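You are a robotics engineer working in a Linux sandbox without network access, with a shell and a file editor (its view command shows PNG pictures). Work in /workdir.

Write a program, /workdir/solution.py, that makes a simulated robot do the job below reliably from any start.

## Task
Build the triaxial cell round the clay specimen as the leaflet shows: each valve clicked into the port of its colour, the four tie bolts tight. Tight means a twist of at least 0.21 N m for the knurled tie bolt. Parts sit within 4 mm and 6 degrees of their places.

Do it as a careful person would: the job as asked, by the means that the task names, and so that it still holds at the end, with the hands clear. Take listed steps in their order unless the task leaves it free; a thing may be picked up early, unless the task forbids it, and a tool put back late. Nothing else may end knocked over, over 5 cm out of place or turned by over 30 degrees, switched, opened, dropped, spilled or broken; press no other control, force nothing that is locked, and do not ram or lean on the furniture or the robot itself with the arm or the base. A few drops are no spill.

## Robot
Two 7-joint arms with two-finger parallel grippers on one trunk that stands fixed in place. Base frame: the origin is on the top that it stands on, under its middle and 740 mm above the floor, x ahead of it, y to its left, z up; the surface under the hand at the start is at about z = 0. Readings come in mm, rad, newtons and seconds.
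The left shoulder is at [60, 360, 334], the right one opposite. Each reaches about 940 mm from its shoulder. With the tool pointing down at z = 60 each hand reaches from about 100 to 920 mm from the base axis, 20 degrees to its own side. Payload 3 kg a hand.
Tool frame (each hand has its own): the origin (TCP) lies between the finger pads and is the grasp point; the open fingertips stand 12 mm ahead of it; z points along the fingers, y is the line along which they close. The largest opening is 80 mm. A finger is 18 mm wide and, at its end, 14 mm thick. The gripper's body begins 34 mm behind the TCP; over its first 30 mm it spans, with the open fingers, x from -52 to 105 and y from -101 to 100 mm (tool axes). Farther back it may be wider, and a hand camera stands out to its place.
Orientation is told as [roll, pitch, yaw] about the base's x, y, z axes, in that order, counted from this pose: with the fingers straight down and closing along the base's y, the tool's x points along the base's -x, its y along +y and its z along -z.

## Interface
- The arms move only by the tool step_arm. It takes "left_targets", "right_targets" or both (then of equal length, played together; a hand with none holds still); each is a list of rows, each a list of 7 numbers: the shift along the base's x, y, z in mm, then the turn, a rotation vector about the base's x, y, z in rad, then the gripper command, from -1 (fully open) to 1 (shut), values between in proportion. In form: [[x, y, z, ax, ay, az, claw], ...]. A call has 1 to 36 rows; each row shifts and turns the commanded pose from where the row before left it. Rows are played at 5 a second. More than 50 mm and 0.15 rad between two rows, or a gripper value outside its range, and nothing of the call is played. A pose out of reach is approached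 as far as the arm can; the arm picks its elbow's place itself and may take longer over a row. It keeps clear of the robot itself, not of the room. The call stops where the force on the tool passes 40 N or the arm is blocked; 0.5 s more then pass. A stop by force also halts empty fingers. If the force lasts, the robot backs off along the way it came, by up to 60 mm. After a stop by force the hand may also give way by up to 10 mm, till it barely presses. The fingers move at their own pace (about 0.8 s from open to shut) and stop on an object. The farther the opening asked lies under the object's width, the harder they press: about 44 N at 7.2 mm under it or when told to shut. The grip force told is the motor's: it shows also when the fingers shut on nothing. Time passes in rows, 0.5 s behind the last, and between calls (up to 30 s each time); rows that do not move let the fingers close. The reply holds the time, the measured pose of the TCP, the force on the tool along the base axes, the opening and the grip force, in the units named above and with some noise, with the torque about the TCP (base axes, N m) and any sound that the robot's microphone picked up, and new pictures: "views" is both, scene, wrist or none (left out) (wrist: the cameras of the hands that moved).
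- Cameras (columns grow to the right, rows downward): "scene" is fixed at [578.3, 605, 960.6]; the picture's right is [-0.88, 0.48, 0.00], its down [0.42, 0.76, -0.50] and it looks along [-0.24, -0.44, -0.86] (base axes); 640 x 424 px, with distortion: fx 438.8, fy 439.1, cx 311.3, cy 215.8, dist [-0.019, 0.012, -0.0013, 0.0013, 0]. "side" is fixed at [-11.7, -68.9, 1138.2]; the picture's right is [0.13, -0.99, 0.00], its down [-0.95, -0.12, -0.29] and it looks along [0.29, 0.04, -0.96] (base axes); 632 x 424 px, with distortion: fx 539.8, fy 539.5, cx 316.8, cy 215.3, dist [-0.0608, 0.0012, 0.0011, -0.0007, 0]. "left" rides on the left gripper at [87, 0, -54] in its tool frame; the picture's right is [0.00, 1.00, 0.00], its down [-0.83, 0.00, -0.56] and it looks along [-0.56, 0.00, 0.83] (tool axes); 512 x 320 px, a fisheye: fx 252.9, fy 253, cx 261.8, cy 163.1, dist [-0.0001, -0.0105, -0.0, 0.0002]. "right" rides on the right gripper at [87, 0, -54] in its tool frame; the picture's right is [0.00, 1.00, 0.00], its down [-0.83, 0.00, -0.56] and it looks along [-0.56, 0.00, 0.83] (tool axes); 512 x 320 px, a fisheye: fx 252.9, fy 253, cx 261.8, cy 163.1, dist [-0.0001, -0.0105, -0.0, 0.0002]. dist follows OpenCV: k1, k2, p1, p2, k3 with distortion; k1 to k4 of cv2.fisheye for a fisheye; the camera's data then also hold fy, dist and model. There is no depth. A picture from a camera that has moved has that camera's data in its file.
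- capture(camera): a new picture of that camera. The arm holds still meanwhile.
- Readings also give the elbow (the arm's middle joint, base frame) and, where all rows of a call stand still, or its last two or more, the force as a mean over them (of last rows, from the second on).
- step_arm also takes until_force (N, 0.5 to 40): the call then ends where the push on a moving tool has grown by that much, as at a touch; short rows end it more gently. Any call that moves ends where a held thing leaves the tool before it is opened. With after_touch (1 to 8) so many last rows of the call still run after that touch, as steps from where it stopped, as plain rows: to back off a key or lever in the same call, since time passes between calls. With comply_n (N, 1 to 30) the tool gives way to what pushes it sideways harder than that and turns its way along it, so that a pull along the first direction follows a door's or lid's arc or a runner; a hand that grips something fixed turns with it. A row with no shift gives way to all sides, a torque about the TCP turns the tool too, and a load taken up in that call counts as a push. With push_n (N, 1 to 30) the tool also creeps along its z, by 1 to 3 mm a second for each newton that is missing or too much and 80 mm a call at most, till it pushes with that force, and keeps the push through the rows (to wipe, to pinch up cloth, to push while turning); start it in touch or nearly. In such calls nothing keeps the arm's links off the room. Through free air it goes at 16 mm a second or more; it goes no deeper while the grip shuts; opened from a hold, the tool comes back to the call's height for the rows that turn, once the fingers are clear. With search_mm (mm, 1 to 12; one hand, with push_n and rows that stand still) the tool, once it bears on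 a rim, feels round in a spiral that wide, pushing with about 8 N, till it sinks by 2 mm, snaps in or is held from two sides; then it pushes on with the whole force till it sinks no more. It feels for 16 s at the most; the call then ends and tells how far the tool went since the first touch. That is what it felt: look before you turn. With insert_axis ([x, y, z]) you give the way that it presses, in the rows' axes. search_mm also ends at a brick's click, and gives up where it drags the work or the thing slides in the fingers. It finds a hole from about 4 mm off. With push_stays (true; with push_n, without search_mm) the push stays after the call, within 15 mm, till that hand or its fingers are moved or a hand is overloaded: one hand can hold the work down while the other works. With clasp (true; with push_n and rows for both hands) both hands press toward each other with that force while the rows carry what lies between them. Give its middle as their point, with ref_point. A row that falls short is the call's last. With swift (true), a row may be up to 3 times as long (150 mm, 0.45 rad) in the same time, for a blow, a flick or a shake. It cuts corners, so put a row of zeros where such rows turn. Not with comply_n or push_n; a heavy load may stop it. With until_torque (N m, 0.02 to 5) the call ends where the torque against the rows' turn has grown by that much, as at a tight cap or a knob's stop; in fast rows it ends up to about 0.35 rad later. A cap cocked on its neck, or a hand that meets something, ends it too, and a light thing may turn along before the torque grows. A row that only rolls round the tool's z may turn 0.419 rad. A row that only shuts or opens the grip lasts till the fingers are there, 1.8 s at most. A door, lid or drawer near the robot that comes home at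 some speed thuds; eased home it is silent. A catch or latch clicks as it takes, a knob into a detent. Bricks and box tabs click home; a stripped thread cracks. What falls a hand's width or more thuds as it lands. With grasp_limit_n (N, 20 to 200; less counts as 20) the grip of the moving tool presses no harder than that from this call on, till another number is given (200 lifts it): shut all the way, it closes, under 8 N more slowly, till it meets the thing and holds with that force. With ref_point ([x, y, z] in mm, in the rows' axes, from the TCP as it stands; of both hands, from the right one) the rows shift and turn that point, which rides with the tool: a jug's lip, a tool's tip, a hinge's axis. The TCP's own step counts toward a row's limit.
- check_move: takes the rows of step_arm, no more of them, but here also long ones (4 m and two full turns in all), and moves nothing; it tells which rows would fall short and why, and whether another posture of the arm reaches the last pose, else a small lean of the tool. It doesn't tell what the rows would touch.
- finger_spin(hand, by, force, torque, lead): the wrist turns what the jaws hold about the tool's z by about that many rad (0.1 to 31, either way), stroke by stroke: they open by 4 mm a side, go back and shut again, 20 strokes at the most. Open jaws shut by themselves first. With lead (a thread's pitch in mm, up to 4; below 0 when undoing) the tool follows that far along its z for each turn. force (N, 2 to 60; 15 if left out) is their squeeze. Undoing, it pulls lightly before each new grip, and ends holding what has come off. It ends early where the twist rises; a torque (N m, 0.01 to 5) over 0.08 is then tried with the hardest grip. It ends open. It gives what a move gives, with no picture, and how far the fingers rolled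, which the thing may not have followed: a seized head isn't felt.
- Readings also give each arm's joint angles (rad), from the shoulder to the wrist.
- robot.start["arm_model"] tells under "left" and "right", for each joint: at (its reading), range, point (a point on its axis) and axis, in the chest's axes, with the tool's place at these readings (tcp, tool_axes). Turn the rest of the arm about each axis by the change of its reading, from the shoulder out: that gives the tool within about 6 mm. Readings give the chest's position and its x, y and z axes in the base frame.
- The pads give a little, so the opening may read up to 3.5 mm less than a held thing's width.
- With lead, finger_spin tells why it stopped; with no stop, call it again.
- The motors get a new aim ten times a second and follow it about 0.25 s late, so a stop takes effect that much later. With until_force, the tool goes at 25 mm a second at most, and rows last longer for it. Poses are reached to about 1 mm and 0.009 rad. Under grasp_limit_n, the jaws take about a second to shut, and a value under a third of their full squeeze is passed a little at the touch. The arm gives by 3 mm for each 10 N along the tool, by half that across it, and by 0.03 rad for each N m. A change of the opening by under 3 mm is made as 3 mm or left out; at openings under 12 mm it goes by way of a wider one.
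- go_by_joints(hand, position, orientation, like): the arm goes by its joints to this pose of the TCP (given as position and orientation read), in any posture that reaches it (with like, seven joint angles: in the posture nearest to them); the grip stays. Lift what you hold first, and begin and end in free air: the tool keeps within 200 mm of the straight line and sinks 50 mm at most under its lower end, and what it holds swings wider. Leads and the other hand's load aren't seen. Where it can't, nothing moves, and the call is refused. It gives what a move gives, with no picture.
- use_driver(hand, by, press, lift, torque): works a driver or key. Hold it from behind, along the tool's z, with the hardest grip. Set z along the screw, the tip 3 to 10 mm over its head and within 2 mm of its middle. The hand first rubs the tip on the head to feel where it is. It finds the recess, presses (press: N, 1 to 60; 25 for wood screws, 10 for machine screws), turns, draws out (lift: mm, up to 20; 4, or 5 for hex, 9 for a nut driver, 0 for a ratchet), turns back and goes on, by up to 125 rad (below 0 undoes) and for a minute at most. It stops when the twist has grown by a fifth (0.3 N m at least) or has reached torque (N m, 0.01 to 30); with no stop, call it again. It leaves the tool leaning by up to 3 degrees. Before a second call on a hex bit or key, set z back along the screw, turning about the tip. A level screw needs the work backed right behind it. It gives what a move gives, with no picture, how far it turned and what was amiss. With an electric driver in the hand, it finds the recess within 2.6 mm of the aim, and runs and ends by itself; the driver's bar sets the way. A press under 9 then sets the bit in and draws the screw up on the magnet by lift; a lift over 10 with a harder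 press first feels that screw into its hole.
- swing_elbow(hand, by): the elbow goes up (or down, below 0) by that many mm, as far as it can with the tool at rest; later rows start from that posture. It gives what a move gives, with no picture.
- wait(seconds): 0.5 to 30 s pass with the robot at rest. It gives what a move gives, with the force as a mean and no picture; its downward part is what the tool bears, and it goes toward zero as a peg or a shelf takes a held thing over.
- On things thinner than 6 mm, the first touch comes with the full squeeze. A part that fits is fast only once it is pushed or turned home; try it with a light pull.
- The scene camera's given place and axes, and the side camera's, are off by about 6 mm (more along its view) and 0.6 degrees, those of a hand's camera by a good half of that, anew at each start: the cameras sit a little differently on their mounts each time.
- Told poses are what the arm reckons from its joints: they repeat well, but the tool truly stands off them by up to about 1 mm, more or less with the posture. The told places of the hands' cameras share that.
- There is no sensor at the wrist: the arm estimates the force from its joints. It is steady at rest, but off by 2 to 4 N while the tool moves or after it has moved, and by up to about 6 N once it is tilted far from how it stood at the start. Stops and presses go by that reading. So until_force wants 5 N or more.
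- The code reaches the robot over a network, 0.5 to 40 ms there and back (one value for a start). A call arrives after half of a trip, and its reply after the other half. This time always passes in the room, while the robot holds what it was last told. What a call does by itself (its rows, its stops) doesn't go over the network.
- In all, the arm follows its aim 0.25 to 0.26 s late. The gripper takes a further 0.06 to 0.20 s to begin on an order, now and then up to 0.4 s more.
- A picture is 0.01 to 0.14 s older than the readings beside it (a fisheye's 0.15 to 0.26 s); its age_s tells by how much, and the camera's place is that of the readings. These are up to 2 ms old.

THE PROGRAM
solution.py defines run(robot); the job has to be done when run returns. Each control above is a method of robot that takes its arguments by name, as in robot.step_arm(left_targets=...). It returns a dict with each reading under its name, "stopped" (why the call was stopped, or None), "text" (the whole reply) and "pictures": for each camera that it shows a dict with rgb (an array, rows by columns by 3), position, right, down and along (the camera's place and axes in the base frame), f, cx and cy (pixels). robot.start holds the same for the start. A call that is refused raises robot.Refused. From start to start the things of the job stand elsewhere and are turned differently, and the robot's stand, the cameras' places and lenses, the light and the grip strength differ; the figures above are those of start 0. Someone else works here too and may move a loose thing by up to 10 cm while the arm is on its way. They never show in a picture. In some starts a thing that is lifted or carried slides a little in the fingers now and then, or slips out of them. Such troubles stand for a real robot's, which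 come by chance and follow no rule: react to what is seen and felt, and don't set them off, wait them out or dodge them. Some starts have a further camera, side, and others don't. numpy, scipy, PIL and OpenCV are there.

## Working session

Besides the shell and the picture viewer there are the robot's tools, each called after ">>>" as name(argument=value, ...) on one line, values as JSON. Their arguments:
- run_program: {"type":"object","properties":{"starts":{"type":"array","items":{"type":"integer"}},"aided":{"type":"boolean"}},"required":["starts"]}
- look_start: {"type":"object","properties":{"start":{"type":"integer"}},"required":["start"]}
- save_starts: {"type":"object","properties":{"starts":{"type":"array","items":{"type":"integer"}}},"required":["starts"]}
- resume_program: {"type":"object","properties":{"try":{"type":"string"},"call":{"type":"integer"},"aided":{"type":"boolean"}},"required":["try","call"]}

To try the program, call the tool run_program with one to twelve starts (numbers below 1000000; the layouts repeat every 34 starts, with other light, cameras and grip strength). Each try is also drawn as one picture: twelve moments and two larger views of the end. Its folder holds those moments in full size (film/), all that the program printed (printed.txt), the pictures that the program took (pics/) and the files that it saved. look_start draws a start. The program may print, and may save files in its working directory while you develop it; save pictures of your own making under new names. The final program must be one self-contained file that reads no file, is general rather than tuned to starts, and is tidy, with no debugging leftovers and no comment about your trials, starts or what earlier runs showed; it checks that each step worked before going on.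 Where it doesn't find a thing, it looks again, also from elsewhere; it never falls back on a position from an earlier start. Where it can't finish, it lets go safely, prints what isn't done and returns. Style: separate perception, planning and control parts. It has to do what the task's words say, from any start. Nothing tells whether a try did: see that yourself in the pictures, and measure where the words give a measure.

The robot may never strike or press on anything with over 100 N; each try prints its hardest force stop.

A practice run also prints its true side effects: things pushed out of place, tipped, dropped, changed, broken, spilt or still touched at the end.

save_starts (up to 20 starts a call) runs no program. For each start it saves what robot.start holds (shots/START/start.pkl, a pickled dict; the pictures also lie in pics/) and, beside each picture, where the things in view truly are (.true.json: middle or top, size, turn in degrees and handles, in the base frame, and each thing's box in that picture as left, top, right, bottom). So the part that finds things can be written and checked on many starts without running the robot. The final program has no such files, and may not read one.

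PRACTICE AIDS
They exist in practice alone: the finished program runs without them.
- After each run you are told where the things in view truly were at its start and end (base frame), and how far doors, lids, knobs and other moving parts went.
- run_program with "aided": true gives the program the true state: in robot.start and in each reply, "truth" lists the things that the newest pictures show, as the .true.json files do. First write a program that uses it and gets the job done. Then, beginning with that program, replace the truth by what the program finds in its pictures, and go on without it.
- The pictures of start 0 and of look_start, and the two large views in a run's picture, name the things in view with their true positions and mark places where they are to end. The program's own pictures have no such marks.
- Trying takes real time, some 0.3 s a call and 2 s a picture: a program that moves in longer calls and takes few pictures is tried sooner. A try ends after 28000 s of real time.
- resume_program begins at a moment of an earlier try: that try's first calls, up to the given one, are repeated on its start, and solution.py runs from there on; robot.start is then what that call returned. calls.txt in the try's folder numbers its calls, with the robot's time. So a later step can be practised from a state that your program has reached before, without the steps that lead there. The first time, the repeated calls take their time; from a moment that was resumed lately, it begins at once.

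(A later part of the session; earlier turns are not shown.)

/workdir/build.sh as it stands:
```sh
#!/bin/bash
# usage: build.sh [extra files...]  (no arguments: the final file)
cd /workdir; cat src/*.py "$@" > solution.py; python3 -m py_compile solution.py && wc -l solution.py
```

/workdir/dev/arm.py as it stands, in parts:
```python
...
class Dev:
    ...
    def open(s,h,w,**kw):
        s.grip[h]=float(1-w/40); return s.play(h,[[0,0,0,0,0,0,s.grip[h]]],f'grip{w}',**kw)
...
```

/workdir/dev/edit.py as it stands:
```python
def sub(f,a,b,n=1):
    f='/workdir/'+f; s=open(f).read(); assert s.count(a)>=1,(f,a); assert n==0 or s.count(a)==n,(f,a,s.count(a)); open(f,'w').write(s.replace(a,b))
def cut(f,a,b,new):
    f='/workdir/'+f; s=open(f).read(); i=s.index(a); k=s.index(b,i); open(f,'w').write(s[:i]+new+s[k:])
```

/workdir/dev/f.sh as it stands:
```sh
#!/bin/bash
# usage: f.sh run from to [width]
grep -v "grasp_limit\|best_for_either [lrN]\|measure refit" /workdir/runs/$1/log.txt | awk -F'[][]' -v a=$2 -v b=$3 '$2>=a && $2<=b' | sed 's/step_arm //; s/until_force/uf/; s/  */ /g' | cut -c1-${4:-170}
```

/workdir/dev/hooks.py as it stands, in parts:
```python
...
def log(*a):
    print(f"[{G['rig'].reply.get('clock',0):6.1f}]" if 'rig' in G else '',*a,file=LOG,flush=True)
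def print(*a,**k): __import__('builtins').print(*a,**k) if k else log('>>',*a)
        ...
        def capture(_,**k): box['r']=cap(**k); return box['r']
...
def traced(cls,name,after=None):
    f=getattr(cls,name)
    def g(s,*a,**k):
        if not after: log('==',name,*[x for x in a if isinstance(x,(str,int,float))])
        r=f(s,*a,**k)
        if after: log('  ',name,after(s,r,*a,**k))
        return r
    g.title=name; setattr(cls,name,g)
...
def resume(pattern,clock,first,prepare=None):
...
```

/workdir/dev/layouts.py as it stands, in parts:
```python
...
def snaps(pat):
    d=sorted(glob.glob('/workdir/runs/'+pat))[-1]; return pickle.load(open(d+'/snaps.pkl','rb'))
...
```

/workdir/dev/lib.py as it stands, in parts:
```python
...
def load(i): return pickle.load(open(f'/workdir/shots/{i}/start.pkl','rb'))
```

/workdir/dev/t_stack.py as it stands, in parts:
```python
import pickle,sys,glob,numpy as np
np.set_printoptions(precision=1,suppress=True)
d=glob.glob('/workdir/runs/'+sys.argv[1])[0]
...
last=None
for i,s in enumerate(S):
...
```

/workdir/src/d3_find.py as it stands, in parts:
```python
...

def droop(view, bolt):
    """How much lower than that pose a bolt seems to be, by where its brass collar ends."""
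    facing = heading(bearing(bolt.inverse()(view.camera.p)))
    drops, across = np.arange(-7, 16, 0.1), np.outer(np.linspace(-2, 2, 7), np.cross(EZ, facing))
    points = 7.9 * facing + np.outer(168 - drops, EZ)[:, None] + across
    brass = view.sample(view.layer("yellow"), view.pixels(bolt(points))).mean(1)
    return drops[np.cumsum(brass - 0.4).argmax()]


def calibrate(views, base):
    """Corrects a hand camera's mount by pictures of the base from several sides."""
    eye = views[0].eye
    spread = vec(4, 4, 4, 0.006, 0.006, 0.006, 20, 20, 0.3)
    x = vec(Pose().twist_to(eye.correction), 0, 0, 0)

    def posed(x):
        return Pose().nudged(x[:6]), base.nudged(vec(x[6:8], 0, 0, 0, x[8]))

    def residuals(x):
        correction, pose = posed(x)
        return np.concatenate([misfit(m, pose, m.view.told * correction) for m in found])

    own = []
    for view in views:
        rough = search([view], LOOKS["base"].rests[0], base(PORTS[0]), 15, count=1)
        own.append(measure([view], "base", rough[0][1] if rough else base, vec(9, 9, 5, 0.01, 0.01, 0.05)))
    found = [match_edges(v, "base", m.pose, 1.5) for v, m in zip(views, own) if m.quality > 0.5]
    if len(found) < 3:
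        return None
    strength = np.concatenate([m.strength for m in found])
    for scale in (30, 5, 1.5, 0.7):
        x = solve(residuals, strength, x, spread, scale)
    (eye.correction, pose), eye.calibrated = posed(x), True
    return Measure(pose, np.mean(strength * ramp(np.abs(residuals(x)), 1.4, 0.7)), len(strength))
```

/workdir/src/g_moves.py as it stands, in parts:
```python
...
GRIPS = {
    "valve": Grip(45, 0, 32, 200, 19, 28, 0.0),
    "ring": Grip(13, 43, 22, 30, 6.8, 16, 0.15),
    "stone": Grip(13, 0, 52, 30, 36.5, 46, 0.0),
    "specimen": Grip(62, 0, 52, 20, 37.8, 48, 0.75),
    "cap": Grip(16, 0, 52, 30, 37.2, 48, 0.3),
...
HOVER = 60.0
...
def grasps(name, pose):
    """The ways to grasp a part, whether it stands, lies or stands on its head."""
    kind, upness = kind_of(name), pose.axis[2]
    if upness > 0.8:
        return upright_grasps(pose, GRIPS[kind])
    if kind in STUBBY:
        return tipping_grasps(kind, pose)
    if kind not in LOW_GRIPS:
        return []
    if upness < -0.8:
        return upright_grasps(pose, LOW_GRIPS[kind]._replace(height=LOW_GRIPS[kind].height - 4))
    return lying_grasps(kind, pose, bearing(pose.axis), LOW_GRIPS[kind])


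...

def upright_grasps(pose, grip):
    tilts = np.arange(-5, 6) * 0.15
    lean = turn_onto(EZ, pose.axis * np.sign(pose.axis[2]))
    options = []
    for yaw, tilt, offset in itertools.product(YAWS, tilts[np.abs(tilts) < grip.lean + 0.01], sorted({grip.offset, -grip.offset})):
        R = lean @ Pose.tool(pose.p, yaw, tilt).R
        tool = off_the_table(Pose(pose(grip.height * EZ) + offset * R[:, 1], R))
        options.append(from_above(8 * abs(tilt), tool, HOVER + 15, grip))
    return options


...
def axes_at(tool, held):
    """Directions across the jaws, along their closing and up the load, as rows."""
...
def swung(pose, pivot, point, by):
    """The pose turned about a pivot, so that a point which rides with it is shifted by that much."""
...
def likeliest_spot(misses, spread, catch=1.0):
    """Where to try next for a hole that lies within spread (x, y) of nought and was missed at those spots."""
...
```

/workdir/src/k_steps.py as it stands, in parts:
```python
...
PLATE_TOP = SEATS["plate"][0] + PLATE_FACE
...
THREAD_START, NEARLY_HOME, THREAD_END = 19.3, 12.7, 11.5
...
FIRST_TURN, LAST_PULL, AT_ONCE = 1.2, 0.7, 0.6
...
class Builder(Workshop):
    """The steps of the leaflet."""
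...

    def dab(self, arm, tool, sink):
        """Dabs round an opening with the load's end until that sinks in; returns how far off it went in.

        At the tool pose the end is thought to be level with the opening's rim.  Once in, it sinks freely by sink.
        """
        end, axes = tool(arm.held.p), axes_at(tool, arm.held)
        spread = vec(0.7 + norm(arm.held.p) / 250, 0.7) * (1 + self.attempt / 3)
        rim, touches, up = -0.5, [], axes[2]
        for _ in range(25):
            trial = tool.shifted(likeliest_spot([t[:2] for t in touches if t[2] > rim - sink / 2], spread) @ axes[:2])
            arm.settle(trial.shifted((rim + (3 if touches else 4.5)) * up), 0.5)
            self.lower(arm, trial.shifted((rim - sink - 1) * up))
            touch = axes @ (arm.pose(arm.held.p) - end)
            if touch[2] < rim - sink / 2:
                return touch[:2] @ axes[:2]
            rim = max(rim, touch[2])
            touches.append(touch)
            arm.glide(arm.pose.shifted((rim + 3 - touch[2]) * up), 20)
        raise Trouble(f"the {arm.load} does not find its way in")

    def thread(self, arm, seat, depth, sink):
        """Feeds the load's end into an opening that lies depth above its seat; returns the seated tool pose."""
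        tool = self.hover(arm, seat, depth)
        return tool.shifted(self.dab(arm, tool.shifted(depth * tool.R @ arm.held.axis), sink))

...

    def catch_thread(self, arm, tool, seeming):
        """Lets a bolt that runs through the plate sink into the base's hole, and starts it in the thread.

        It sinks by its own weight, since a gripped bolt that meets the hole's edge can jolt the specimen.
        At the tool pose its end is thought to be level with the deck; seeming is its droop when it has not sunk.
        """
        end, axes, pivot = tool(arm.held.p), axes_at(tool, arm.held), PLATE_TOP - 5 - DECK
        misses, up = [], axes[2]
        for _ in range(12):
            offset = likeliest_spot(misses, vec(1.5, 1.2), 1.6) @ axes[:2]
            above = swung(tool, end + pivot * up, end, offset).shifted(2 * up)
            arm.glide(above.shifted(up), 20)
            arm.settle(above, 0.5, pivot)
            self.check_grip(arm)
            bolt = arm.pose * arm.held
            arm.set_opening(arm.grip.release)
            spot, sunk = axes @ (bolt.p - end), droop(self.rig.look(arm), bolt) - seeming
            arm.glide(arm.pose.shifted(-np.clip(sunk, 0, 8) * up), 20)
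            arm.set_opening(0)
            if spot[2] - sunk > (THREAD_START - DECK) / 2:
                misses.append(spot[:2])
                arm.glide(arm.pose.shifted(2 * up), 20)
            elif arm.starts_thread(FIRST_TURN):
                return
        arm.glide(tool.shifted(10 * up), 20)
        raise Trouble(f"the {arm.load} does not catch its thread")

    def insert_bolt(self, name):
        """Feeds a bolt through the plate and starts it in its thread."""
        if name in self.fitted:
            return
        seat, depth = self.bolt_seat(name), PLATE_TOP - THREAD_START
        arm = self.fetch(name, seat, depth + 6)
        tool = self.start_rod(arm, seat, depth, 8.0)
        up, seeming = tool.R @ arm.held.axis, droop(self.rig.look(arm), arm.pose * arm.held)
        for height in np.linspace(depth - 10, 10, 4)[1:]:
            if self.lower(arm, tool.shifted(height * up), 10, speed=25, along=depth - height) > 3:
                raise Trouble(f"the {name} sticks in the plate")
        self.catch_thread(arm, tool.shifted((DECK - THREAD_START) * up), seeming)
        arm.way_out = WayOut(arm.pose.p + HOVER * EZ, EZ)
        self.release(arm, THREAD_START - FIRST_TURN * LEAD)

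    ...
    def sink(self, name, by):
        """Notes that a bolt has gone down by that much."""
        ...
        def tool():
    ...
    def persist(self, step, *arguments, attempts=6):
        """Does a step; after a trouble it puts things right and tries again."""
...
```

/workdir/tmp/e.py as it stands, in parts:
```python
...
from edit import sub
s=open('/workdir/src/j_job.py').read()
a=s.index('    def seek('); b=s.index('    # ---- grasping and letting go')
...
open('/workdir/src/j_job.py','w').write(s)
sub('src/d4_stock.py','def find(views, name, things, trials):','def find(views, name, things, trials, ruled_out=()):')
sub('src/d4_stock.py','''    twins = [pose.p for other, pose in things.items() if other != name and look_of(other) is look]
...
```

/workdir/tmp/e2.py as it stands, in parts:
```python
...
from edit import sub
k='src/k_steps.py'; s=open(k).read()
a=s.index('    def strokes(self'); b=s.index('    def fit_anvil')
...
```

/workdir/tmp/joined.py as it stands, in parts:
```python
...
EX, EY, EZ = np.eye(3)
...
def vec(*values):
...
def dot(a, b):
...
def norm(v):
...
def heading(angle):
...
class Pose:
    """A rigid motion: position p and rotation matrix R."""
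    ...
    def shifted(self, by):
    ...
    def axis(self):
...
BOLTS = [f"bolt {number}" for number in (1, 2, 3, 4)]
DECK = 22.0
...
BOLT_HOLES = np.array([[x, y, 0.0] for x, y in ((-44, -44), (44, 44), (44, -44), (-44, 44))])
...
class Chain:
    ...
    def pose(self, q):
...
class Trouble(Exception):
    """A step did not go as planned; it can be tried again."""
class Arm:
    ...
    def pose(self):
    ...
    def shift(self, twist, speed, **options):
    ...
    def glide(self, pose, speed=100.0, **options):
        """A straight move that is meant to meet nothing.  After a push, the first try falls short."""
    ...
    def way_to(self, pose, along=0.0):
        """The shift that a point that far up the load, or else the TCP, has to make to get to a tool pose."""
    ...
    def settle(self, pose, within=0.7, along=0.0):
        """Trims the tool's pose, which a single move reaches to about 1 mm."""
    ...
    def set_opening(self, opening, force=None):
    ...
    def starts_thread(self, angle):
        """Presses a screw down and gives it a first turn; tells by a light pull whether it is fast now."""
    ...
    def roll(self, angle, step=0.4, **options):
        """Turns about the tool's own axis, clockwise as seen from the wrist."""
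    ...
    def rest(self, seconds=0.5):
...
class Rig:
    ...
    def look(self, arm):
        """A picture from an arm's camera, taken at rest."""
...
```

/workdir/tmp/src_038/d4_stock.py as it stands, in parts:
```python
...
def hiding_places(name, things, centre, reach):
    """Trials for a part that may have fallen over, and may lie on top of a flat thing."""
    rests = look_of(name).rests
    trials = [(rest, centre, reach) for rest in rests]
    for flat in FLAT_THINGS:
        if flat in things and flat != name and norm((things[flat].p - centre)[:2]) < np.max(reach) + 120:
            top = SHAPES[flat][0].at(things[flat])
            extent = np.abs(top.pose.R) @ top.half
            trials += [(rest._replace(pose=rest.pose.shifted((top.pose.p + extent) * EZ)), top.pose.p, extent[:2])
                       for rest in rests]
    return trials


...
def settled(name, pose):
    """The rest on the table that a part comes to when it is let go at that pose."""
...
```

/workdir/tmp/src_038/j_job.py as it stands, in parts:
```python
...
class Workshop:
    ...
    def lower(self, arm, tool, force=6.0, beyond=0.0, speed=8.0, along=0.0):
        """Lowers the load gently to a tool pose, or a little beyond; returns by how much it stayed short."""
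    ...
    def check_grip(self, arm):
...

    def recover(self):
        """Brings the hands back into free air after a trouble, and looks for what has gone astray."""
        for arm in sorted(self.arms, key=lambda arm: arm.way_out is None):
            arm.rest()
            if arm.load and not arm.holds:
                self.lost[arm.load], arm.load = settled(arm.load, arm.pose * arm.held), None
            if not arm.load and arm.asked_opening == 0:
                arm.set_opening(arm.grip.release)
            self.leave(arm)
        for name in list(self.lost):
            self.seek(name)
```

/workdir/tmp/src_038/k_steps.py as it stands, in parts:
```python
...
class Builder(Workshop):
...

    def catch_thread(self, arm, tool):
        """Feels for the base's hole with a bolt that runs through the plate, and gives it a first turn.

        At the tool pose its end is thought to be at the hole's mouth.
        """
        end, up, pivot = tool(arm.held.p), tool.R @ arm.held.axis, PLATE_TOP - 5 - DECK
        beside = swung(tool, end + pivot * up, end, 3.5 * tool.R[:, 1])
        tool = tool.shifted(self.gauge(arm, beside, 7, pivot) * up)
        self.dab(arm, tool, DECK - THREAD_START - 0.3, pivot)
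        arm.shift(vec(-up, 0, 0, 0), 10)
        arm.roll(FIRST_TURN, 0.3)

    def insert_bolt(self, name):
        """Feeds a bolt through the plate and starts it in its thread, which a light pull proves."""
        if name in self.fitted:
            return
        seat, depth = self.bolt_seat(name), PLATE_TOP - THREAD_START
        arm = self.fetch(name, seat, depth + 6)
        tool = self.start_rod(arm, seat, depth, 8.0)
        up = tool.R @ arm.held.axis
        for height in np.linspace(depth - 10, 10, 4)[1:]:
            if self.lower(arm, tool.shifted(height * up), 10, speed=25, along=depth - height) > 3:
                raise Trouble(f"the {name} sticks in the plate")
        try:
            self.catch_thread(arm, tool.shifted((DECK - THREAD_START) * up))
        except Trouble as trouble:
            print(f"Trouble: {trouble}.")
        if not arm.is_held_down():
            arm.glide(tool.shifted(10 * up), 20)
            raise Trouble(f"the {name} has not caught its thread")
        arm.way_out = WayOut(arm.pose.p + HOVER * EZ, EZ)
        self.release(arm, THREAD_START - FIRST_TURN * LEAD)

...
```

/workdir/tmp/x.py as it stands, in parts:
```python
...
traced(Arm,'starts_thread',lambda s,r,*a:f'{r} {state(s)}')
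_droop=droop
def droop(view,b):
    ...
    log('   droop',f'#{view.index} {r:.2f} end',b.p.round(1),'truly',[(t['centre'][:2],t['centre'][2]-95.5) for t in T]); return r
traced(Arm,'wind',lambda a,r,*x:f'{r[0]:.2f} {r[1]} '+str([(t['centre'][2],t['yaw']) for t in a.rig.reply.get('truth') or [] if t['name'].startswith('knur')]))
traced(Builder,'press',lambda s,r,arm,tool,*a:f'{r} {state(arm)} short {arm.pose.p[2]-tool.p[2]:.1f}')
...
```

```bash
cd /workdir; cat src/d2_looks.py
```

```text
# ============================================================================
# Perception: what the parts look like
# ============================================================================

def outline(x, y, z):
    corners = [vec(x[i], y[j], z) for i, j in ((0, 0), (1, 0), (1, 1), (0, 1))]
    return list(zip(corners, corners[1:] + corners[:1]))


def box_edges(solid):
    (x, y, z) = np.array([solid.pose.p - solid.half, solid.pose.p + solid.half]).T
    return outline(x, y, z[0]) + outline(x, y, z[1])


def grid(x, y, z):
    return np.array(list(itertools.product(*map(np.atleast_1d, (x, y, z)))), float)


def trace(rims, lines, spacing):
    """Points along level circles (radius, centre) and straight lines, with their directions."""
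    points, tangents = [np.zeros((0, 3))], [np.zeros((0, 3))]
    for radius, centre in rims:
        spokes = circle(1, 0, int(np.clip(2 * np.pi * radius / spacing, 10, 120)))
        points.append(radius * spokes + (centre if np.ndim(centre) else centre * EZ))
        tangents.append(np.cross(EZ, spokes))
    for a, b in lines:
        a, b = vec(a), vec(b)
        count = int(np.clip(norm(b - a) / spacing, 3, 50))
        points.append(np.linspace(a, b, count + 2)[1:-1])
        tangents.append(np.tile(unit(b - a), (count, 1)))
    return np.vstack(points), np.vstack(tangents)


# A way for a part to lie, turned by up to swing either way, and the clues that give it away.
# A clue is (paint, points) that have that paint, ("not " + paint, points), or
# ("edge", points, directions).  The search goes through them in their order.
Rest = namedtuple("Rest", "pose swing clues")


class Look:
    """A part's edges, for measuring its pose, and its rests, the usual one first, for searching."""

    def __init__(self, rests, rims=(), walls=(), lines=(), least=0.55):
        self.rests, self.rims, self.walls, self.lines, self.least = rests, list(rims), walls, list(lines), least

    def edges(self, eye, spacing):
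        """Edge points and directions as seen from a point in the part's frame."""
        lines = list(self.lines)
        for radius, bottom, top in self.walls:
            if norm(eye[:2]) > 1.5 * radius:
                for side in (1, -1):
                    foot = radius * heading(bearing(eye) + side * np.arccos(radius / norm(eye[:2])))
                    lines.append((foot + bottom * EZ, foot + top * EZ))
        return trace(self.rims, lines, spacing)


def edge_clue(rims=(), lines=(), spacing=8):
    return ("edge", *trace(rims, lines, spacing))


def upright(clues, height=0.0, swing=0.0):
    return Rest(Pose(height * EZ), swing, clues)


def on_its_side(kind, clues=(), slope=0.0):
    sections = TURNED[kind]
    radius, bottom, top = sections[-1]
    sides = [(vec(0, s * r, a), vec(0, s * r, b)) for r, a, b in sections for s in (1, -1)]
    edges = edge_clue(lines=sides + [(vec(0, -radius, top), vec(0, radius, top))], spacing=max(top / 12, 4))
    R = turn(EY * (np.pi / 2 - slope))
    return Rest(Pose(radius * EZ - bottom * R[2, 2] * EZ - top / 2 * R[0, 2] * EX, R), np.pi, [*clues, edges])


def on_its_head(kind, clues=()):
    radius, bottom, top = TURNED[kind][-1]
    return Rest(Pose(top * EZ, turn(EY * np.pi)), 0.0, [*clues, edge_clue([(radius, bottom)], spacing=4)])


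def painted(paint, radius, bottom, top):
    """Clues to a section of a round part that lies on its side."""
    along = np.linspace(bottom, top, 5)[[2, 1, 3]]
    return [(paint, grid(0, (0, -0.6 * radius, 0.6 * radius), along)),
            ("not " + paint, np.vstack([grid(0, (-radius - 7, radius + 7), along[1:]), grid(0, (-6, 6), top + 7)]))]


def valve_look(colour):
    head, beside = painted(colour, *TURNED["valve"][-1])
    body = ("yellow", grid(0, (-4, 4), (16, 22, 28)))
    lying = on_its_side("valve", [head, body, (beside[0], np.vstack([beside[1], grid(0, 0, (2, 6))]))], np.radians(5))
    upended = on_its_head("valve", [(colour, circle(8.5, 36, 8)), ("yellow", circle(6, 13, 6)), (beside[0], circle(22, 40, 8))])
    return Look([lying, upended], [(8, 47), (9.8, 45), (9.8, 32), (8, 11.8), (2.5, 0)], [(4, 3, 12), (8, 12, 32), (9.8, 32, 45)])


def block_look(kind, holes, patches):
    edges = box_edges(SHAPES[kind][0])
    return Look([upright([("wood", patches), edge_clue(lines=edges[4:], spacing=15)], swing=np.pi / 2)], holes, lines=edges)


def leaflet_look():
    sides = [LEAFLET_FACE([a, b]) for a, b in outline((0, 297), (-210, 210), 0)]
    margin = LEAFLET_FACE(np.vstack([grid(8, (0, -100, 100), 0), grid((12, 90), (-203, 203), 0)]))
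    beside = np.vstack([grid(-14, (0, -100, 100, -200, 200), 0), LEAFLET_FACE(grid((12, 60), (-230, 230), 0))])
    clues = [("paper", margin), ("not paper", beside), edge_clue(lines=sides[3:], spacing=25),
             edge_clue(lines=sides[::2], spacing=20)]
    return Look([upright(clues, swing=0.6)], lines=sides, least=0.45)


def base_look():
    deck = box_edges(SHAPES["base"][0])
    discs = [(13.7, p + 0.6 * EZ) for p in PORTS]
    holes = [(4.1, p + DECK * EZ) for p in BOLT_HOLES]
    clues = [(colour, p + circle(10, 0, 6)) for colour, p in zip(COLOURS, PORTS)]
    clues += [edge_clue(discs + holes), edge_clue(lines=deck[4:], spacing=15)]
    return Look([upright(clues, swing=np.pi)], discs + holes + [(4.2, p + 0.5 * EZ) for p in PORTS], lines=deck)


def plate_look():
    face = box_edges(SHAPES["plate"][0])[4:]
    holes = [(4.6, p + PLATE_FACE * EZ) for p in BOLT_HOLES]
    clues = [("blue", circle(38, PLATE_FACE, 8)), ("not blue", circle(8, 40, 4)),
             edge_clue(lines=face, spacing=12), edge_clue(holes + [(16, 46)])]
    return Look([upright(clues, swing=np.pi)], holes + [(16, 46), (7.1, 46), (16, PLATE_FACE)], [(16, PLATE_FACE, 46)], face)


def make_looks():
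    ring = [("red", circle(43, 3, 16)), ("not red", circle(31, 3, 8)), edge_clue([(46.5, 3), (39.5, 3)])]
    stone = [("cream", circle(12, 6, 6)), ("not cream", circle(28, 6, 8)), edge_clue([(19, 6.4)], spacing=5)]
    specimen = [("brown", circle(12, 70, 6)), ("brown", circle(12, 8, 6)), edge_clue([(19, 76)], spacing=5)]
    cap = [edge_clue([(19, 21)], spacing=6), edge_clue([(8.85, 21)], spacing=4), ("grey", circle(13, 21, 6))]
    chamber = [edge_clue([(46, z)], spacing=12) for z in (115.7, 25, 140)]
    bolt = [("yellow", circle(8, 185, 6)), edge_clue([(14, 191)], spacing=4)]
    streaks = [edge_clue(lines=[(vec(0, y, 0), vec(0, y, 115)) for y in ys], spacing=s) for ys, s in (((0,), 12), ((-3, 3), 5))]
    piston = [*streaks, ("not edgy", grid(0, (-3, 0, 3), (-7, -11, 122, 126))), ("not wood", grid(0, (-4, 4), (10, 57, 105)))]
    anvil = [("dark", circle(7, 16, 6)), ("not dark", circle(28, 11, 8))]
    return {
        "base": base_look(),
        "plate": plate_look(),
        "leaflet": leaflet_look(),
        "tray": block_look("tray", [], grid((0, -10, 115, -115), (40, -40), 8)),
        "valve stand": block_look("valve stand", [(4.8, p) for p in grid((-57, -19, 19, 57), 0, 22)],
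                                  grid((0, -78, 78), (13, -13), 22)),
        "bolt rack": block_look("bolt rack", [], grid((0, -115, 115, 60, -60), (20, -20), 50)),
        **{f"valve {colour}": valve_look(colour) for colour in COLOURS},
        "ring": Look([upright(ring, 17), upright(ring)], [(46.5, 4.7), (39.9, 4.7)]),
        "stone": Look([upright(stone, 17), upright(stone)], [(19, 6.4), (19, 0)]),
        "specimen": Look([upright(specimen), on_its_side("specimen", painted("brown", 19, 0, 76))],
                         [(19, 76), (19, 0)], [(19, 0, 76)]),
        "cap": Look([upright(cap), on_its_head("cap", cap[2:]), on_its_side("cap")],
                    [(19, 21), (8.85, 21), (19, 0)], [(19, 0, 21)]),
        "chamber": Look([upright(chamber)], [(46, z) for z in (0, 25, 35.5, 105.7, 115.7, 140)], [(46, 0, 140)], least=0.4),
        "bolt": Look([upright(bolt, 6), on_its_side("bolt", painted("yellow", 13, 174, 191), 0.06)],
                     [(13.55, 191), (13.55, 177), (7.9, 168)], [(13.55, 177, 191), (3.9, 0, 167)]),
        "piston": Look([upright([edge_clue([(5.5, 114.5)], spacing=2)], 6), on_its_side("piston", piston)],
                       [(4.5, 115), (6, 113.5)], [(6, 3, 113)]),
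        "anvil": Look([upright(anvil + [edge_clue([(12.5, 20)], spacing=4)]), on_its_head("anvil", anvil),
                       on_its_side("anvil", painted("dark", 13, 0, 22))],
                      [(13, 0), (13, 19.5), (10.5, 22)], [(13, 0, 19.5)]),
    }


LOOKS = make_looks()


def look_of(name):
    return LOOKS.get(name) or LOOKS.get(kind_of(name))
```

```bash
cd /workdir; python3 - <<'E'
import sys; sys.path.insert(0,'dev')
from edit import *
cut('src/d3_find.py','def droop(','def calibrate(','')
cut('src/k_steps.py','    def dab(self','    def thread(self','''    def dab(self, arm, tool, sink, pivot=0.0, proof=None):
        """Dabs round an opening with the load's end until that sinks in; returns how far off it went in.

        At the tool pose the end is thought to be level with the opening's rim.  Once in, it sinks
        freely by sink.  With a pivot, the load is not shifted but swung about a point that far up it.
        A proof is a test of being in, for where the rim's height is in doubt.
        """
        end, axes = tool(arm.held.p), axes_at(tool, arm.held)
        spread = vec(0.7 + norm(arm.held.p) / 250, 1.2 if pivot else 0.7) * (1 + self.attempt / 3)
        rim, touches, up = -0.5, [], axes[2]
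        for _ in range(25):
            offset = likeliest_spot([t[:2] for t in touches if t[2] > rim - sink / 2], spread) @ axes[:2]
            trial = swung(tool, end + pivot * up, end, offset) if pivot else tool.shifted(offset)
            above = trial.shifted((rim + (3 if touches else 6.5)) * up)
            if pivot:
                arm.glide(above, 40)
            arm.settle(above, 0.5, pivot)
            self.lower(arm, trial.shifted((rim - sink - 1) * up), along=pivot)
            touch = axes @ (arm.pose(arm.held.p) - end)
            sunk = touch[2] < rim - sink / 2
            if ((sunk or not touches) and proof()) if proof else sunk:
                return touch[:2] @ axes[:2]
            rim = max(rim, touch[2])
            touches.append(touch)
            arm.glide(arm.pose.shifted((rim + 3 - dot(arm.pose(arm.held.p) - end, up)) * up), 20)
        raise Trouble(f"the {arm.load} does not find its way in")

''')
cut('src/k_steps.py','    def catch_thread(self','    def insert_bolt(self','''    def catch_thread(self, arm, tool):
        """Feels for the base's hole with a bolt that runs through the plate, and starts it in the thread.

        At the tool pose its end is thought to be level with the deck.
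        """
        def is_fast():
            return arm.holds and arm.starts_thread(FIRST_TURN)

        try:
            self.dab(arm, tool, DECK - THREAD_START - 0.3, PLATE_TOP - 5 - DECK, is_fast)
        except Trouble:
            if not is_fast():
                raise

''')
sub('src/k_steps.py','''        up, seeming = tool.R @ arm.held.axis, droop(self.rig.look(arm), arm.pose * arm.held)
''','''        up = tool.R @ arm.held.axis
''')
sub('src/k_steps.py','* up), seeming)','* up))')
# bolt lost in the plate
sub('src/j_job.py','''                self.lost[arm.load], arm.load = settled(arm.load, arm.pose * arm.held), None
''','''                self.note_loss(arm.load, arm.pose * arm.held)
                arm.load = None
''')
sub('src/j_job.py','''    def recover(self):''','''    def note_loss(self, name, pose):
        """Notes where a part has gone that left the hand at that pose.  A bolt that ran through the plate stands in it."""
        if name in BOLTS and "plate" in self.fitted:
            holes = self.things["plate"](BOLT_HOLES)
            hole = holes[norm(holes - pose.p).argmin()]
            if norm((hole - pose.p)[:2]) < 10 and pose.p[2] < hole[2]:
                self.things[name] = Pose(vec(hole[:2], DECK))
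                return
        self.lost[name] = settled(name, pose)

    def recover(self):''')
sub('src/g_moves.py','''        return upright_grasps(pose, GRIPS[kind])
''','''        in_cell = kind == "bolt" and pose.p[2] > DECK / 2
        return upright_grasps(pose, GRIPS[kind], 190 if in_cell else HOVER + 15)
''')
sub('src/g_moves.py','def upright_grasps(pose, grip):','def upright_grasps(pose, grip, lift=HOVER + 15):')
sub('src/g_moves.py','tool, HOVER + 15, grip))','tool, lift, grip))')
sub('src/d4_stock.py','''    trials = [(rest, centre, reach) for rest in rests]
''','''    trials = [(rest, centre, reach) for rest in rests]
    loose = [rest for rest in rests if rest.pose.axis[2] < 0.8 or rest.pose.p[2] == 0]
''')
sub('src/d4_stock.py','''                       for rest in rests]
    return trials''','''                       for rest in loose]
    return trials''')
E
python3 - <<'E'
s=open('/workdir/tmp/x.py').read()
i=s.index('_droop=droop'); k=s.index("traced(Arm,'wind'")
open('/workdir/tmp/x.py','w').write(s[:i]+s[k:])
E
cat > tmp/r.py <<'E'
_dab=Builder.dab; N=[0]
def dab(s,arm,tool,sink,pivot=0.0,proof=None):
    if pivot:
        N[0]+=1
        if N[0]==2:
            log('TEST drop'); arm.set_opening(40); arm.glide(arm.pose.shifted(40*EZ)); arm.set_opening(0); s.check_grip(arm)
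    return _dab(s,arm,tool,sink,pivot,proof)
Builder.dab=dab
def _go(j):
    for n in BOLTS: j.persist(j.insert_bolt,n)
resume('038_start24',819.6,_go)
E
./build.sh dev/hooks.py tmp/x.py tmp/r.py
```

```text
2869 solution.py
```

>>> resume_program(try="038_start24", call=578, aided=true)

```text
start 24: the program ran to its end; ended at 1155 s after 253 calls; force stops 0; side effects: none; picture: runs/046_start24/film.png
truly, at the start (base frame, mm): cell base middle [267.0, 140.0, 22.0], turned 97.0 degrees; porous stone middle [233.0, 386.0, 20.0], turned -71.0 degrees; porous stone middle [255.0, 319.0, 20.0], turned -71.0 degrees; clay specimen middle [433.0, 1.0, 38.0], turned -29.0 degrees; specimen top cap middle [377.0, 289.0, 11.0], turned 118.0 degrees; seal ring middle [202.0, 476.0, 20.0], turned -71.0 degrees; clear chamber middle [412.0, 615.0, 70.0], turned -45.0 degrees; top plate middle [460.0, 135.0, 23.0], turned 95.0 degrees; loading piston middle [215.0, -231.0, 64.0], turned -98.0 degrees; piston anvil middle [307.0, -140.0, 11.0], turned 55.0 degrees; red valve middle [483.0, -91.0, 9.0], turned 23.0 degrees; blue valve middle [494.0, -172.0, 9.0], turned 78.0 degrees; green valve middle [350.0, -84.0, 9.0], turned -50.0 degrees; yellow valve middle [147.0, -31.0, 9.0], turned 159.0 degrees; knurled tie bolt middle [264.0, -238.0, 102.0], turned -98.0 degrees; knurled tie bolt middle [314.0, -245.0, 102.0], turned -98.0 degrees
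truly, at the end (base frame, mm): cell base middle [267.0, 138.0, 22.0], turned 97.0 degrees; clay specimen middle [245.0, 133.0, 88.0], turned -30.0 degrees; specimen top cap middle [246.0, 132.0, 143.0], turned 70.0 degrees; seal ring middle [244.0, 135.0, 25.0], turned -128.0 degrees; clear chamber middle [244.0, 135.0, 97.0], turned -87.0 degrees; top plate middle [243.0, 135.0, 184.0], turned 97.0 degrees; loading piston middle [215.0, -231.0, 64.0], turned -98.0 degrees; piston anvil middle [307.0, -140.0, 11.0], turned 55.0 degrees; red valve middle [342.0, 90.0, 35.0], turned 169.0 degrees; blue valve middle [337.0, 128.0, 35.0], turned 103.0 degrees; green valve middle [332.0, 166.0, 35.0], turned 164.0 degrees; yellow valve middle [327.0, 203.0, 35.0], turned 149.0 degrees; knurled tie bolt middle [205.0, 86.0, 114.0], turned -105.0 degrees; knurled tie bolt middle [281.0, 184.0, 114.0], turned -45.0 degrees; knurled tie bolt middle [292.0, 97.0, 114.0], turned -124.0 degrees; knurled tie bolt middle [194.0, 174.0, 114.0], turned 50.0 degrees
```

```bash
cd /workdir; dev/f.sh 046_start24 800 1200 150 | grep -v "around\|held bolt\|{'uf\|lower short .* end .* \(7\|12\|16\|17\)[0-9]\.[0-9]*\]" | cut -c1-130 | head -70; cd dev; python3 t_stack.py '046_*' | cut -c1-200; cat t_stack2.py
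```

```text
[ 816.9] == insert_bolt bolt 1
[ 825.1] reach_for bolt 1 grasps left cost 0.9 own 0.0 park -0.5 able ['left', 'right']
[ 844.5] lower short 0.0 end off [-0.9 0.5 0. ] end [282.7 104.4 179. ]
[ 845.2] gauge 0.5 held [ -0.46 -0.02 184.61]
[ 850.2] lower short -0.5 end off [ 0.7 0.2 -0.5] end [292.9 97.4 169. ]
[ 850.2] dab in at [ 0.72 0.17 -0. ]
[ 852.9] lower short -0.4 end off [-0.1 -0.4 -0.4] end [291.8 97. 122. ]
[ 857.9] lower short 0.7 end off [-0.9 0.3 0.7] end [290.4 98.2 30. ]
[ 860.9] lower short 0.3 end off [0.6 0.4 0.3] end [291.8 98.3 18.4]
[ 864.1] starts_thread True L p=[292.7, 96.9, 202.9] F=[2.2, -4.8, -10.4] Tz=-0.02 w=27.7 g=42.2
[ 864.1] dab in at [ 0.56 0.37 -0. ]
[ 867.1] == insert_bolt bolt 2
[ 879.6] reach_for bolt 2 grasps right cost 0.4 own 0.0 park -0.5 able ['right']
[ 906.2] gauge 0.6 held [ -0.36 -0.86 184.61]
[ 909.6] dab in at [ 0.46 0.52 -0. ]
[ 917.2] lower short -0.6 end off [-1.7 -0.3 -0.6] end [191.7 174.6 28.7]
[ 917.2] TEST drop
[ 920.1] >> Trouble: the bolt 2 has left the hand.
[ 920.1] == recover
[ 925.8] == insert_bolt bolt 2
[ 929.6] reach_for bolt 2 grasps right cost 0.2 own 0.0 park -1.9 able ['right']
[ 949.8] gauge 0.8 held [ -0.7 2.6 184.39]
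[ 954.7] dab in at [-0.2 0.19 0. ]
[ 962.2] lower short 0.2 end off [ 0.3 -0.3 0.2] end [193.3 173.4 29.5]
[ 965.0] lower short 2.1 end off [-0.1 -0.1 2.1] end [192.9 173.7 20.2]
[ 968.1] starts_thread False R p=[194.6, 173.2, 206.9] F=[0.0, -0.2, -3.4] Tz=-0.33 w=27.9 g=41.6
[ 974.2] lower short 0.2 end off [-0.8 0.2 0.2] end [192.2 174. 18.3]
[ 977.5] starts_thread True R p=[193.6, 173.5, 201.4] F=[-3.2, 5.1, -10.2] Tz=-0.06 w=27.9 g=41.5
[ 977.5] dab in at [-0.82 0.21 0.01]
[ 980.6] == insert_bolt bolt 3
[ 997.4] reach_for bolt 3 grasps left cost 1.0 own 0.0 park -0.5 able ['left', 'right']
[1006.0] {} L p=[312.8, -245.5, 256.8] F=[0.7, 0.7, -0.7] Tz=-0.26 w=0.0 g=32.7 @ 5 (left hand): the held thing left the tool; the
[1006.0] >> Trouble: the left hand was stopped: stopped in row 5 (left hand): the held thing left the tool; the commanded pose is 
[1006.0] == recover
[1009.9] == seek bolt 3
[1032.0] find bolt 3 [ 313.95 -244.7 6. ] err [-0. -0.7 -0.5] tilt 0.0/0
[1048.0] find bolt 3 [ 314.21 -244.8 6. ] err [ 0.2 -0.8 -0.5] tilt 0.0/0
[1048.0] == insert_bolt bolt 3
[1061.2] reach_for bolt 3 grasps left cost 0.6 own 0.0 park -0.5 able ['left', 'right']
[1081.1] gauge 0.4 held [ 0.43 0.09 184.31]
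[1084.5] lower short 0.5 end off [-0. -0.2 0.5] end [281.2 183.4 170. ]
[1084.5] dab in at [-0.02 -0.17 -0. ]
[1092.1] lower short -0.8 end off [ 0.5 0.1 -0.8] end [280.9 184.4 28.5]
[1096.9] lower short 2.2 end off [-0.8 0.8 2.2] end [279.6 185.1 20.3]
[1100.2] starts_thread True L p=[280.5, 184.6, 202.6] F=[2.9, 4.9, -12.7] Tz=-0.03 w=27.8 g=42.7
[1100.2] dab in at [-0.81 0.81 0.01]
[1104.0] == insert_bolt bolt 4
[1112.2] reach_for bolt 4 grasps left cost 0.8 own 0.0 park -0.5 able ['left', 'right']
[1132.6] gauge 1.0 held [ 0.18 0.18 185.11]
[1136.0] dab in at [ 0.11 0.05 -0. ]
[1143.6] lower short -0.4 end off [ 0.5 1.2 -0.4] end [204.4 86.4 28.9]
[1148.6] lower short 0.3 end off [-0.5 0.2 0.3] end [203.4 85.3 18.4]
[1151.7] starts_thread True L p=[204.4, 85.6, 203.3] F=[-3.5, -6.5, -12.8] Tz=-0.02 w=27.7 g=42.1
[1151.7] dab in at [-0.48 0.19 0. ]
[1154.8] real 307 cpu 17
0 825.1 [267.0, 140.0] 97.0 ston [-0.2 -1.1] z47.0 t0 | ston [ 0.8 -0.1] z130.0 t0 | spec [-1.2 -0.1] z88.0 t0 | cap [-0.2 -0.1] z143.0 t0 | cham [ 0.8 -0.1] z97.0 t0 | plat [-0.2 -1.1] z184.0 t0
1 837.9 [267.0, 140.0] 97.0 spec [-1.2 -0.1] z88.0 t0 | cham [ 0.8 -0.1] z97.0 t0 | plat [-0.2 -1.1] z184.0 t0
2 840.6 [267.0, 140.0] 97.0 spec [-1.2 -0.1] z88.0 t0 | cham [ 0.8 -0.1] z97.0 t0 | plat [-0.2 -1.1] z184.0 t0
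3 879.6 [267.0, 139.0] 97.0 spec [-1.2 -0.1] z88.0 t0 | cham [ 0.8 -0.1] z97.0 t0 | plat [-0.2 -0.1] z184.0 t0
4 898.1 [267.0, 139.0] 97.0 spec [-1.2 -0.1] z88.0 t0 | cham [ 0.8 -0.1] z97.0 t0 | plat [-0.2 -0.1] z184.0 t0
5 901.5 [267.0, 139.0] 97.0 spec [-1.2 -0.1] z88.0 t0 | cham [ 0.8 -0.1] z97.0 t0 | plat [-0.2 -0.1] z184.0 t0
6 929.6 [267.0, 139.0] 97.0 spec [-1.2 -0.1] z88.0 t0 | cham [ 0.8 -0.1] z97.0 t0 | plat [-0.2 -0.1] z184.0 t0
7 942.3 [267.0, 139.0] 97.0 spec [-1.2 -0.1] z88.0 t0 | cham [ 0.8 -0.1] z97.0 t0 | plat [-0.2 -1.1] z184.0 t0
8 945.0 [267.0, 139.0] 97.0 spec [-1.2 -0.1] z88.0 t0 | cham [ 0.8 -0.1] z97.0 t0 | plat [-0.2 -1.1] z184.0 t0
9 997.4 [267.0, 139.0] 97.0 spec [-1.2 -1.1] z88.0 t0 | cham [-0.2 -1.1] z97.0 t0 | plat [-0.2 -0.1] z184.0 t0
10 1021.6 [267.0, 139.0] 97.0 ston [-1.2 -2.1] z47.0 t0 | ston [ 0.8 -1.1] z130.0 t0 | spec [-1.2 -1.1] z88.0 t0 | cap [-1.2 -1.1] z143.0 t0 | cham [-0.2 -1.1] z97.0 t0 | plat [-0.2 -0.1] z184.0 t0
11 1026.0 [267.0, 139.0] 97.0 spec [-1.2 -1.1] z88.0 t0 | cham [-0.2 -1.1] z97.0 t0 | plat [-0.2 -0.1] z184.0 t0
12 1032.0 [267.0, 139.0] 97.0 ston [-1.2 -2.1] z47.0 t0 | ston [ 0.8 -1.1] z130.0 t0 | spec [-1.2 -1.1] z88.0 t0 | cap [-1.2 -1.1] z143.0 t0 | cham [-0.2 -1.1] z97.0 t0 | plat [-0.2 -0.1] z184.0 t0
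13 1039.2 [267.0, 139.0] 97.0 spec [-1.2 -1.1] z88.0 t0 | cham [-0.2 -1.1] z97.0 t0 | plat [-0.2 -0.1] z184.0 t0
14 1042.6 [267.0, 139.0] 97.0 spec [-1.2 -1.1] z88.0 t0 | cham [-0.2 -1.1] z97.0 t0 | plat [-0.2 -0.1] z184.0 t0
15 1048.0 [267.0, 139.0] 97.0 ston [-1.2 -2.1] z47.0 t0 | ston [ 0.8 -1.1] z130.0 t0 | spec [-1.2 -1.1] z88.0 t0 | cap [-1.2 -1.1] z143.0 t0 | cham [-0.2 -1.1] z97.0 t0 | plat [-0.2 -0.1] z184.0 t0
16 1061.2 [267.0, 139.0] 97.0 ston [-1.2 -2.1] z47.0 t0 | ston [ 0.8 -1.1] z130.0 t0 | spec [-1.2 -1.1] z88.0 t0 | cap [-1.2 -1.1] z143.0 t0 | cham [-0.2 -1.1] z97.0 t0 | plat [-0.2 -0.1] z184.0 t0
17 1074.0 [267.0, 139.0] 97.0 ston [-1.2 -2.1] z47.0 t0 | ston [ 0.8 -1.1] z130.0 t0 | spec [-1.2 -1.1] z88.0 t0 | cap [-1.2 -1.1] z143.0 t0 | cham [-0.2 -1.1] z97.0 t0 | plat [-0.2 -0.1] z184.0 t0
18 1076.8 [267.0, 139.0] 97.0 ston [-1.2 -2.1] z47.0 t0 | ston [ 0.8 -1.1] z130.0 t0 | spec [-1.2 -1.1] z88.0 t0 | cap [-1.2 -1.1] z143.0 t0 | cham [-0.2 -1.1] z97.0 t0 | plat [-0.2 -0.1] z184.0 t0
19 1112.2 [267.0, 138.0] 97.0 ston [-0.2 -1.1] z47.0 t0 | ston [ 1.8 -2.1] z130.0 t0 | spec [ 1.8 -2.1] z88.0 t0 | cap [ 2.8 -3.1] z143.0 t0 | cham [ 0.8 -0.1] z97.0 t0 | plat [ 0.8 -0.1] z184.0 t0
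20 1124.7 [267.0, 138.0] 97.0 ston [-0.2 -1.1] z47.0 t0 | ston [ 1.8 -2.1] z130.0 t0 | spec [ 1.8 -2.1] z88.0 t0 | cap [ 2.8 -3.1] z143.0 t0 | cham [ 0.8 -0.1] z97.0 t0 | plat [ 0.8 -0.1] z184.0 t0
21 1128.2 [267.0, 138.0] 97.0 ston [-0.2 -1.1] z47.0 t0 | ston [ 1.8 -2.1] z130.0 t0 | spec [ 1.8 -2.1] z88.0 t0 | cap [ 2.8 -3.1] z143.0 t0 | cham [ 0.8 -0.1] z97.0 t0 | plat [ 0.8 -0.1] z184.0 t0
import pickle,sys,glob,re,numpy as np
for d in sorted(sum([glob.glob('/workdir/runs/'+p) for p in sys.argv[1:]],[])):
    try: S=pickle.load(open(d+'/shots.pkl','rb'))
    except Exception: continue
    marks=[(float(m[1]),m[2]) for m in re.finditer(r'\[ *([\d.]+)\] == (.*)',open(d+'/log.txt').read())]
    out=[];last=None
    for i,s in enumerate(S):
        T=s['truth'] or []
        b=[t for t in T if t['name']=='cell base']; c=[t for t in T if t['name']=='specimen top cap' and 140<t['centre'][2]<146]
        if not b or not c: continue
        b=b[0]; y=np.radians(b['yaw']); ax=np.array(b['centre'][:2])+24*np.array([-np.sin(y),np.cos(y)])
        o=c[0]['centre'][:2]-ax
        if last is None or np.hypot(*(o-last))>1.45:
            m=[x for t,x in marks if t<=s['state']['clock']][-1:] 
            out.append(f"{s['state']['clock']:.0f}({m[0] if m else ''}) [{o[0]:.1f},{o[1]:.1f}]"); last=o
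        fin=o
    if out: print(d[14:],' '.join(out),f'END [{fin[0]:.1f},{fin[1]:.1f}] = {np.hypot(*fin):.1f}')
```

```bash
cd /workdir/dev; python3 t_stack2.py '03[5678]_*' '04[56]_*' | cut -c1-260; cd ..; dev/f.sh 046_start24 1076 1104 170
```

```text
035_start18 1150(seek bolt 3) [0.0,1.7] END [0.0,1.7] = 1.7
036_start21 688(stack chamber) [1.0,1.0] END [2.0,1.6] = 2.5
036_start22 756(stack chamber) [1.2,0.4] END [2.3,-0.2] = 2.3
036_start23 799(stack chamber) [-1.0,-0.3] END [-1.0,1.0] = 1.4
036_start24 734(stack chamber) [-1.2,0.9] 870(insert_bolt bolt 2) [0.8,-2.1] END [0.8,-1.7] = 1.8
036_start26 1011(stack chamber) [0.4,1.4] 1252(insert_bolt bolt 4) [1.8,0.6] 1895(draw_tight bolt 2) [0.2,0.7] END [0.2,-0.3] = 0.4
036_start27 716(stack chamber) [0.1,1.1] END [0.2,0.9] = 0.9
036_start29 678(stack chamber) [-0.8,-0.2] END [-1.2,-1.3] = 1.8
038_start0 1044(stack chamber) [2.0,-0.2] END [3.0,0.4] = 3.0
038_start12 986(stack chamber) [0.0,-0.6] END [0.0,-0.7] = 0.7
038_start24 741(stack chamber) [-1.2,-0.1] END [-1.1,-0.5] = 1.2
038_start25 807(stack chamber) [2.0,0.3] END [2.1,-0.5] = 2.2
038_start4 878(stack chamber) [1.2,0.9] END [1.2,0.9] = 1.5
038_start7 868(stack chamber) [-0.4,1.6] 995(insert_bolt bolt 2) [-0.4,3.6] 1559(draw_tight bolt 1) [-1.4,5.6] END [-1.5,7.0] = 7.2
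045_start24 825(insert_bolt bolt 1) [-0.2,-0.1] END [-0.1,-0.5] = 0.5
046_start24 825(insert_bolt bolt 1) [-0.2,-0.1] 1112(insert_bolt bolt 4) [2.8,-3.1] END [2.8,-3.1] = 4.2
[1076.8] held bolt 3 #18 q0.56 n117 moved [ 0.03 -0.21 0.06 0.09 -0. -0. ] err [-0.2 -0.6 -0.9] tilt 0.3/1 before err [-0.2 -0.5 -0.8] tilt 0.4/1
[1076.8] around plate #18 q0.91 n146 moved [-0.2 -0.1 0. ] err [-0.2 -1.4 0. ] tilt 0.0/0 yaw -0.2
[1080.4] {'uf': 7} L p=[275.9, 173.7, 362.8] F=[0.3, 0.4, 2.0] Tz=0.05 w=27.0 g=42.1 @ 11 (left hand): touch
[1080.4] lower short -0.1 end off [-0.2 -0.3 -0.1] end [274.4 174.5 178.9]
[1081.1] gauge 0.4 held [ 0.43 0.09 184.31]
[1084.5] {'uf': 6.0} L p=[282.7, 182.6, 354.3] F=[1.7, 0.6, -0.9] Tz=0.05 w=27.0 g=41.9 
[1084.5] lower short 0.5 end off [-0. -0.2 0.5] end [281.2 183.4 170. ]
[1084.5] dab in at [-0.02 -0.17 -0. ]
[1087.0] {'uf': 10} L p=[282.6, 182.3, 306.2] F=[-0.4, 1.0, -1.8] Tz=-0.05 w=27.0 g=41.9 
[1087.0] lower short -0.5 end off [ 0.2 -0.4 -0.5] end [281.2 183.4 121.9]
[1089.6] {'uf': 10} L p=[281.6, 183.5, 260.6] F=[0.4, 1.2, -1.8] Tz=0.0 w=27.0 g=42.0 
[1089.6] lower short 0.4 end off [0.4 0.7 0.4] end [281.1 184.7 76.3]
[1092.1] {'uf': 10} L p=[281.6, 183.5, 212.8] F=[0.6, 0.0, -1.1] Tz=0.12 w=27.0 g=42.0 
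[1092.1] lower short -0.8 end off [ 0.5 0.1 -0.8] end [280.9 184.4 28.5]
[1096.9] {'uf': 6.0} L p=[281.1, 183.5, 204.6] F=[-0.5, 0.2, -1.7] Tz=-0.01 w=27.8 g=41.9 @ 7 (left hand): touch
[1096.9] lower short 2.2 end off [-0.8 0.8 2.2] end [279.6 185.1 20.3]
[1100.2] starts_thread True L p=[280.5, 184.6, 202.6] F=[2.9, 4.9, -12.7] Tz=-0.03 w=27.8 g=42.7
[1100.2] dab in at [-0.81 0.81 0.01]
[1104.0] == insert_bolt bolt 4
```

```bash
cd /workdir; awk '$0 ~ /10(7[6-9]|8[0-9]|9[0-9])\.|110[0-4]\./' runs/046_start24/calls.txt | cut -c1-230 | tail -32; head -3 runs/046_start24/calls.txt | cut -c1-300
```

```text
770 1076.8 s wait
771 1076.8 s capture
772 1077.8 s step_arm
773 1080.4 s step_arm
774 1081.1 s step_arm
775 1082.0 s step_arm
776 1084.5 s step_arm
777 1087.0 s step_arm
778 1089.6 s step_arm
779 1092.1 s step_arm
780 1092.8 s step_arm
781 1093.5 s step_arm
782 1094.2 s step_arm
783 1094.9 s step_arm
784 1096.9 s step_arm
785 1097.8 s step_arm
786 1099.1 s step_arm
787 1100.2 s step_arm
788 1102.0 s step_arm
789 1103.3 s step_arm
790 1104.0 s step_arm
1 2.0 s go_by_joints
2 3.3 s go_by_joints
3 4.0 s step_arm
```

```bash
cd /workdir; cat > tmp/r.py <<'E'
def T(arm):
    T=arm.robot.capture(camera=arm.hand).get('truth') or []
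    out={}
    for t in T:
        if t['name'] in('specimen top cap','cell base','clay specimen'): out[t['name'].split()[-1][:4]]=np.array([*t['centre'][:2]],int)
    return out
def _go(j):
    arm=j.arms[0]; arm.load='bolt 3'; arm.grip=GRIPS['bolt']; arm.asked_opening=0.0
    S=pickle.load(open('/workdir/runs/046_start24/shots.pkl','rb')); l=S[18]['loads']['left']; arm.held=Pose(vec(0.43,0.09,184.31),l[2])
    top=arm.pose; up=top.R@arm.held.axis; end=top(arm.held.p); pivot=152; log('start',end,T(arm))
    last=T(arm); rng=np.random.default_rng(1)
    def chk(tag):
        now=T(arm); d=' '.join(f"{n}{(now[n]-last[n]).tolist()}" for n in now if n in last and (now[n]!=last[n]).any()); last.update(now)
        log('EXP',tag,(arm.pose(arm.held.p)-end*[1,1,0]).round(1),f'w{arm.opening}',arm.force,d.replace(', ',','))
    for k in range(70):
        off=vec(0,0,0) if k<2 else rng.uniform(0,2.2)*heading(rng.uniform(0,6.28))
        above=swung(top,end+(pivot-6)*up,end,off)
        if k: arm.glide(above,40); arm.settle(above,0.5,pivot)
        st=arm.shift(vec(arm.way_to(above.shifted(-10.4*up),pivot),0,0,0),8,until_force=6)
        chk(f'dab{k} {"LIMIT" if st and "limit" in st else "T" if st else "-"}')
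        if arm.pose(arm.held.p)[2]<21.2 and k%2==0:
            r=arm.starts_thread(1.2); chk(f'  thread {r}')
            if r:
                arm.shift(vec(0,0,-2,0,0,0),10); arm.roll(-1.2,0.3); arm.roll(-0.9,0.3); arm.shift(vec(0,0,4,0,0,0),10); chk('  undone')
        try: arm.glide(arm.pose.shifted((top.p[2]-arm.pose.p[2])*up),10)
        except Trouble as t: log('UP',t)
        chk('  up')
resume('046_start24',1048.0,_go)
E
grep -c . runs/046_start24/log.txt; python3 -c "
import pickle; print([(s['clock'],s['title']) for s in pickle.load(open('runs/046_start24/snaps.pkl','rb'))])"; sed -i "s/resume('046_start24',1048.0/resume('046_start24',980.6/" tmp/r.py; ./build.sh dev/hooks.py tmp/x.py tmp/r.py
```

```text
151
[(816.9, 'insert_bolt bolt 1'), (867.1, 'insert_bolt bolt 2'), (980.6, 'insert_bolt bolt 3'), (1104.0, 'insert_bolt bolt 4')]
2886 solution.py
```

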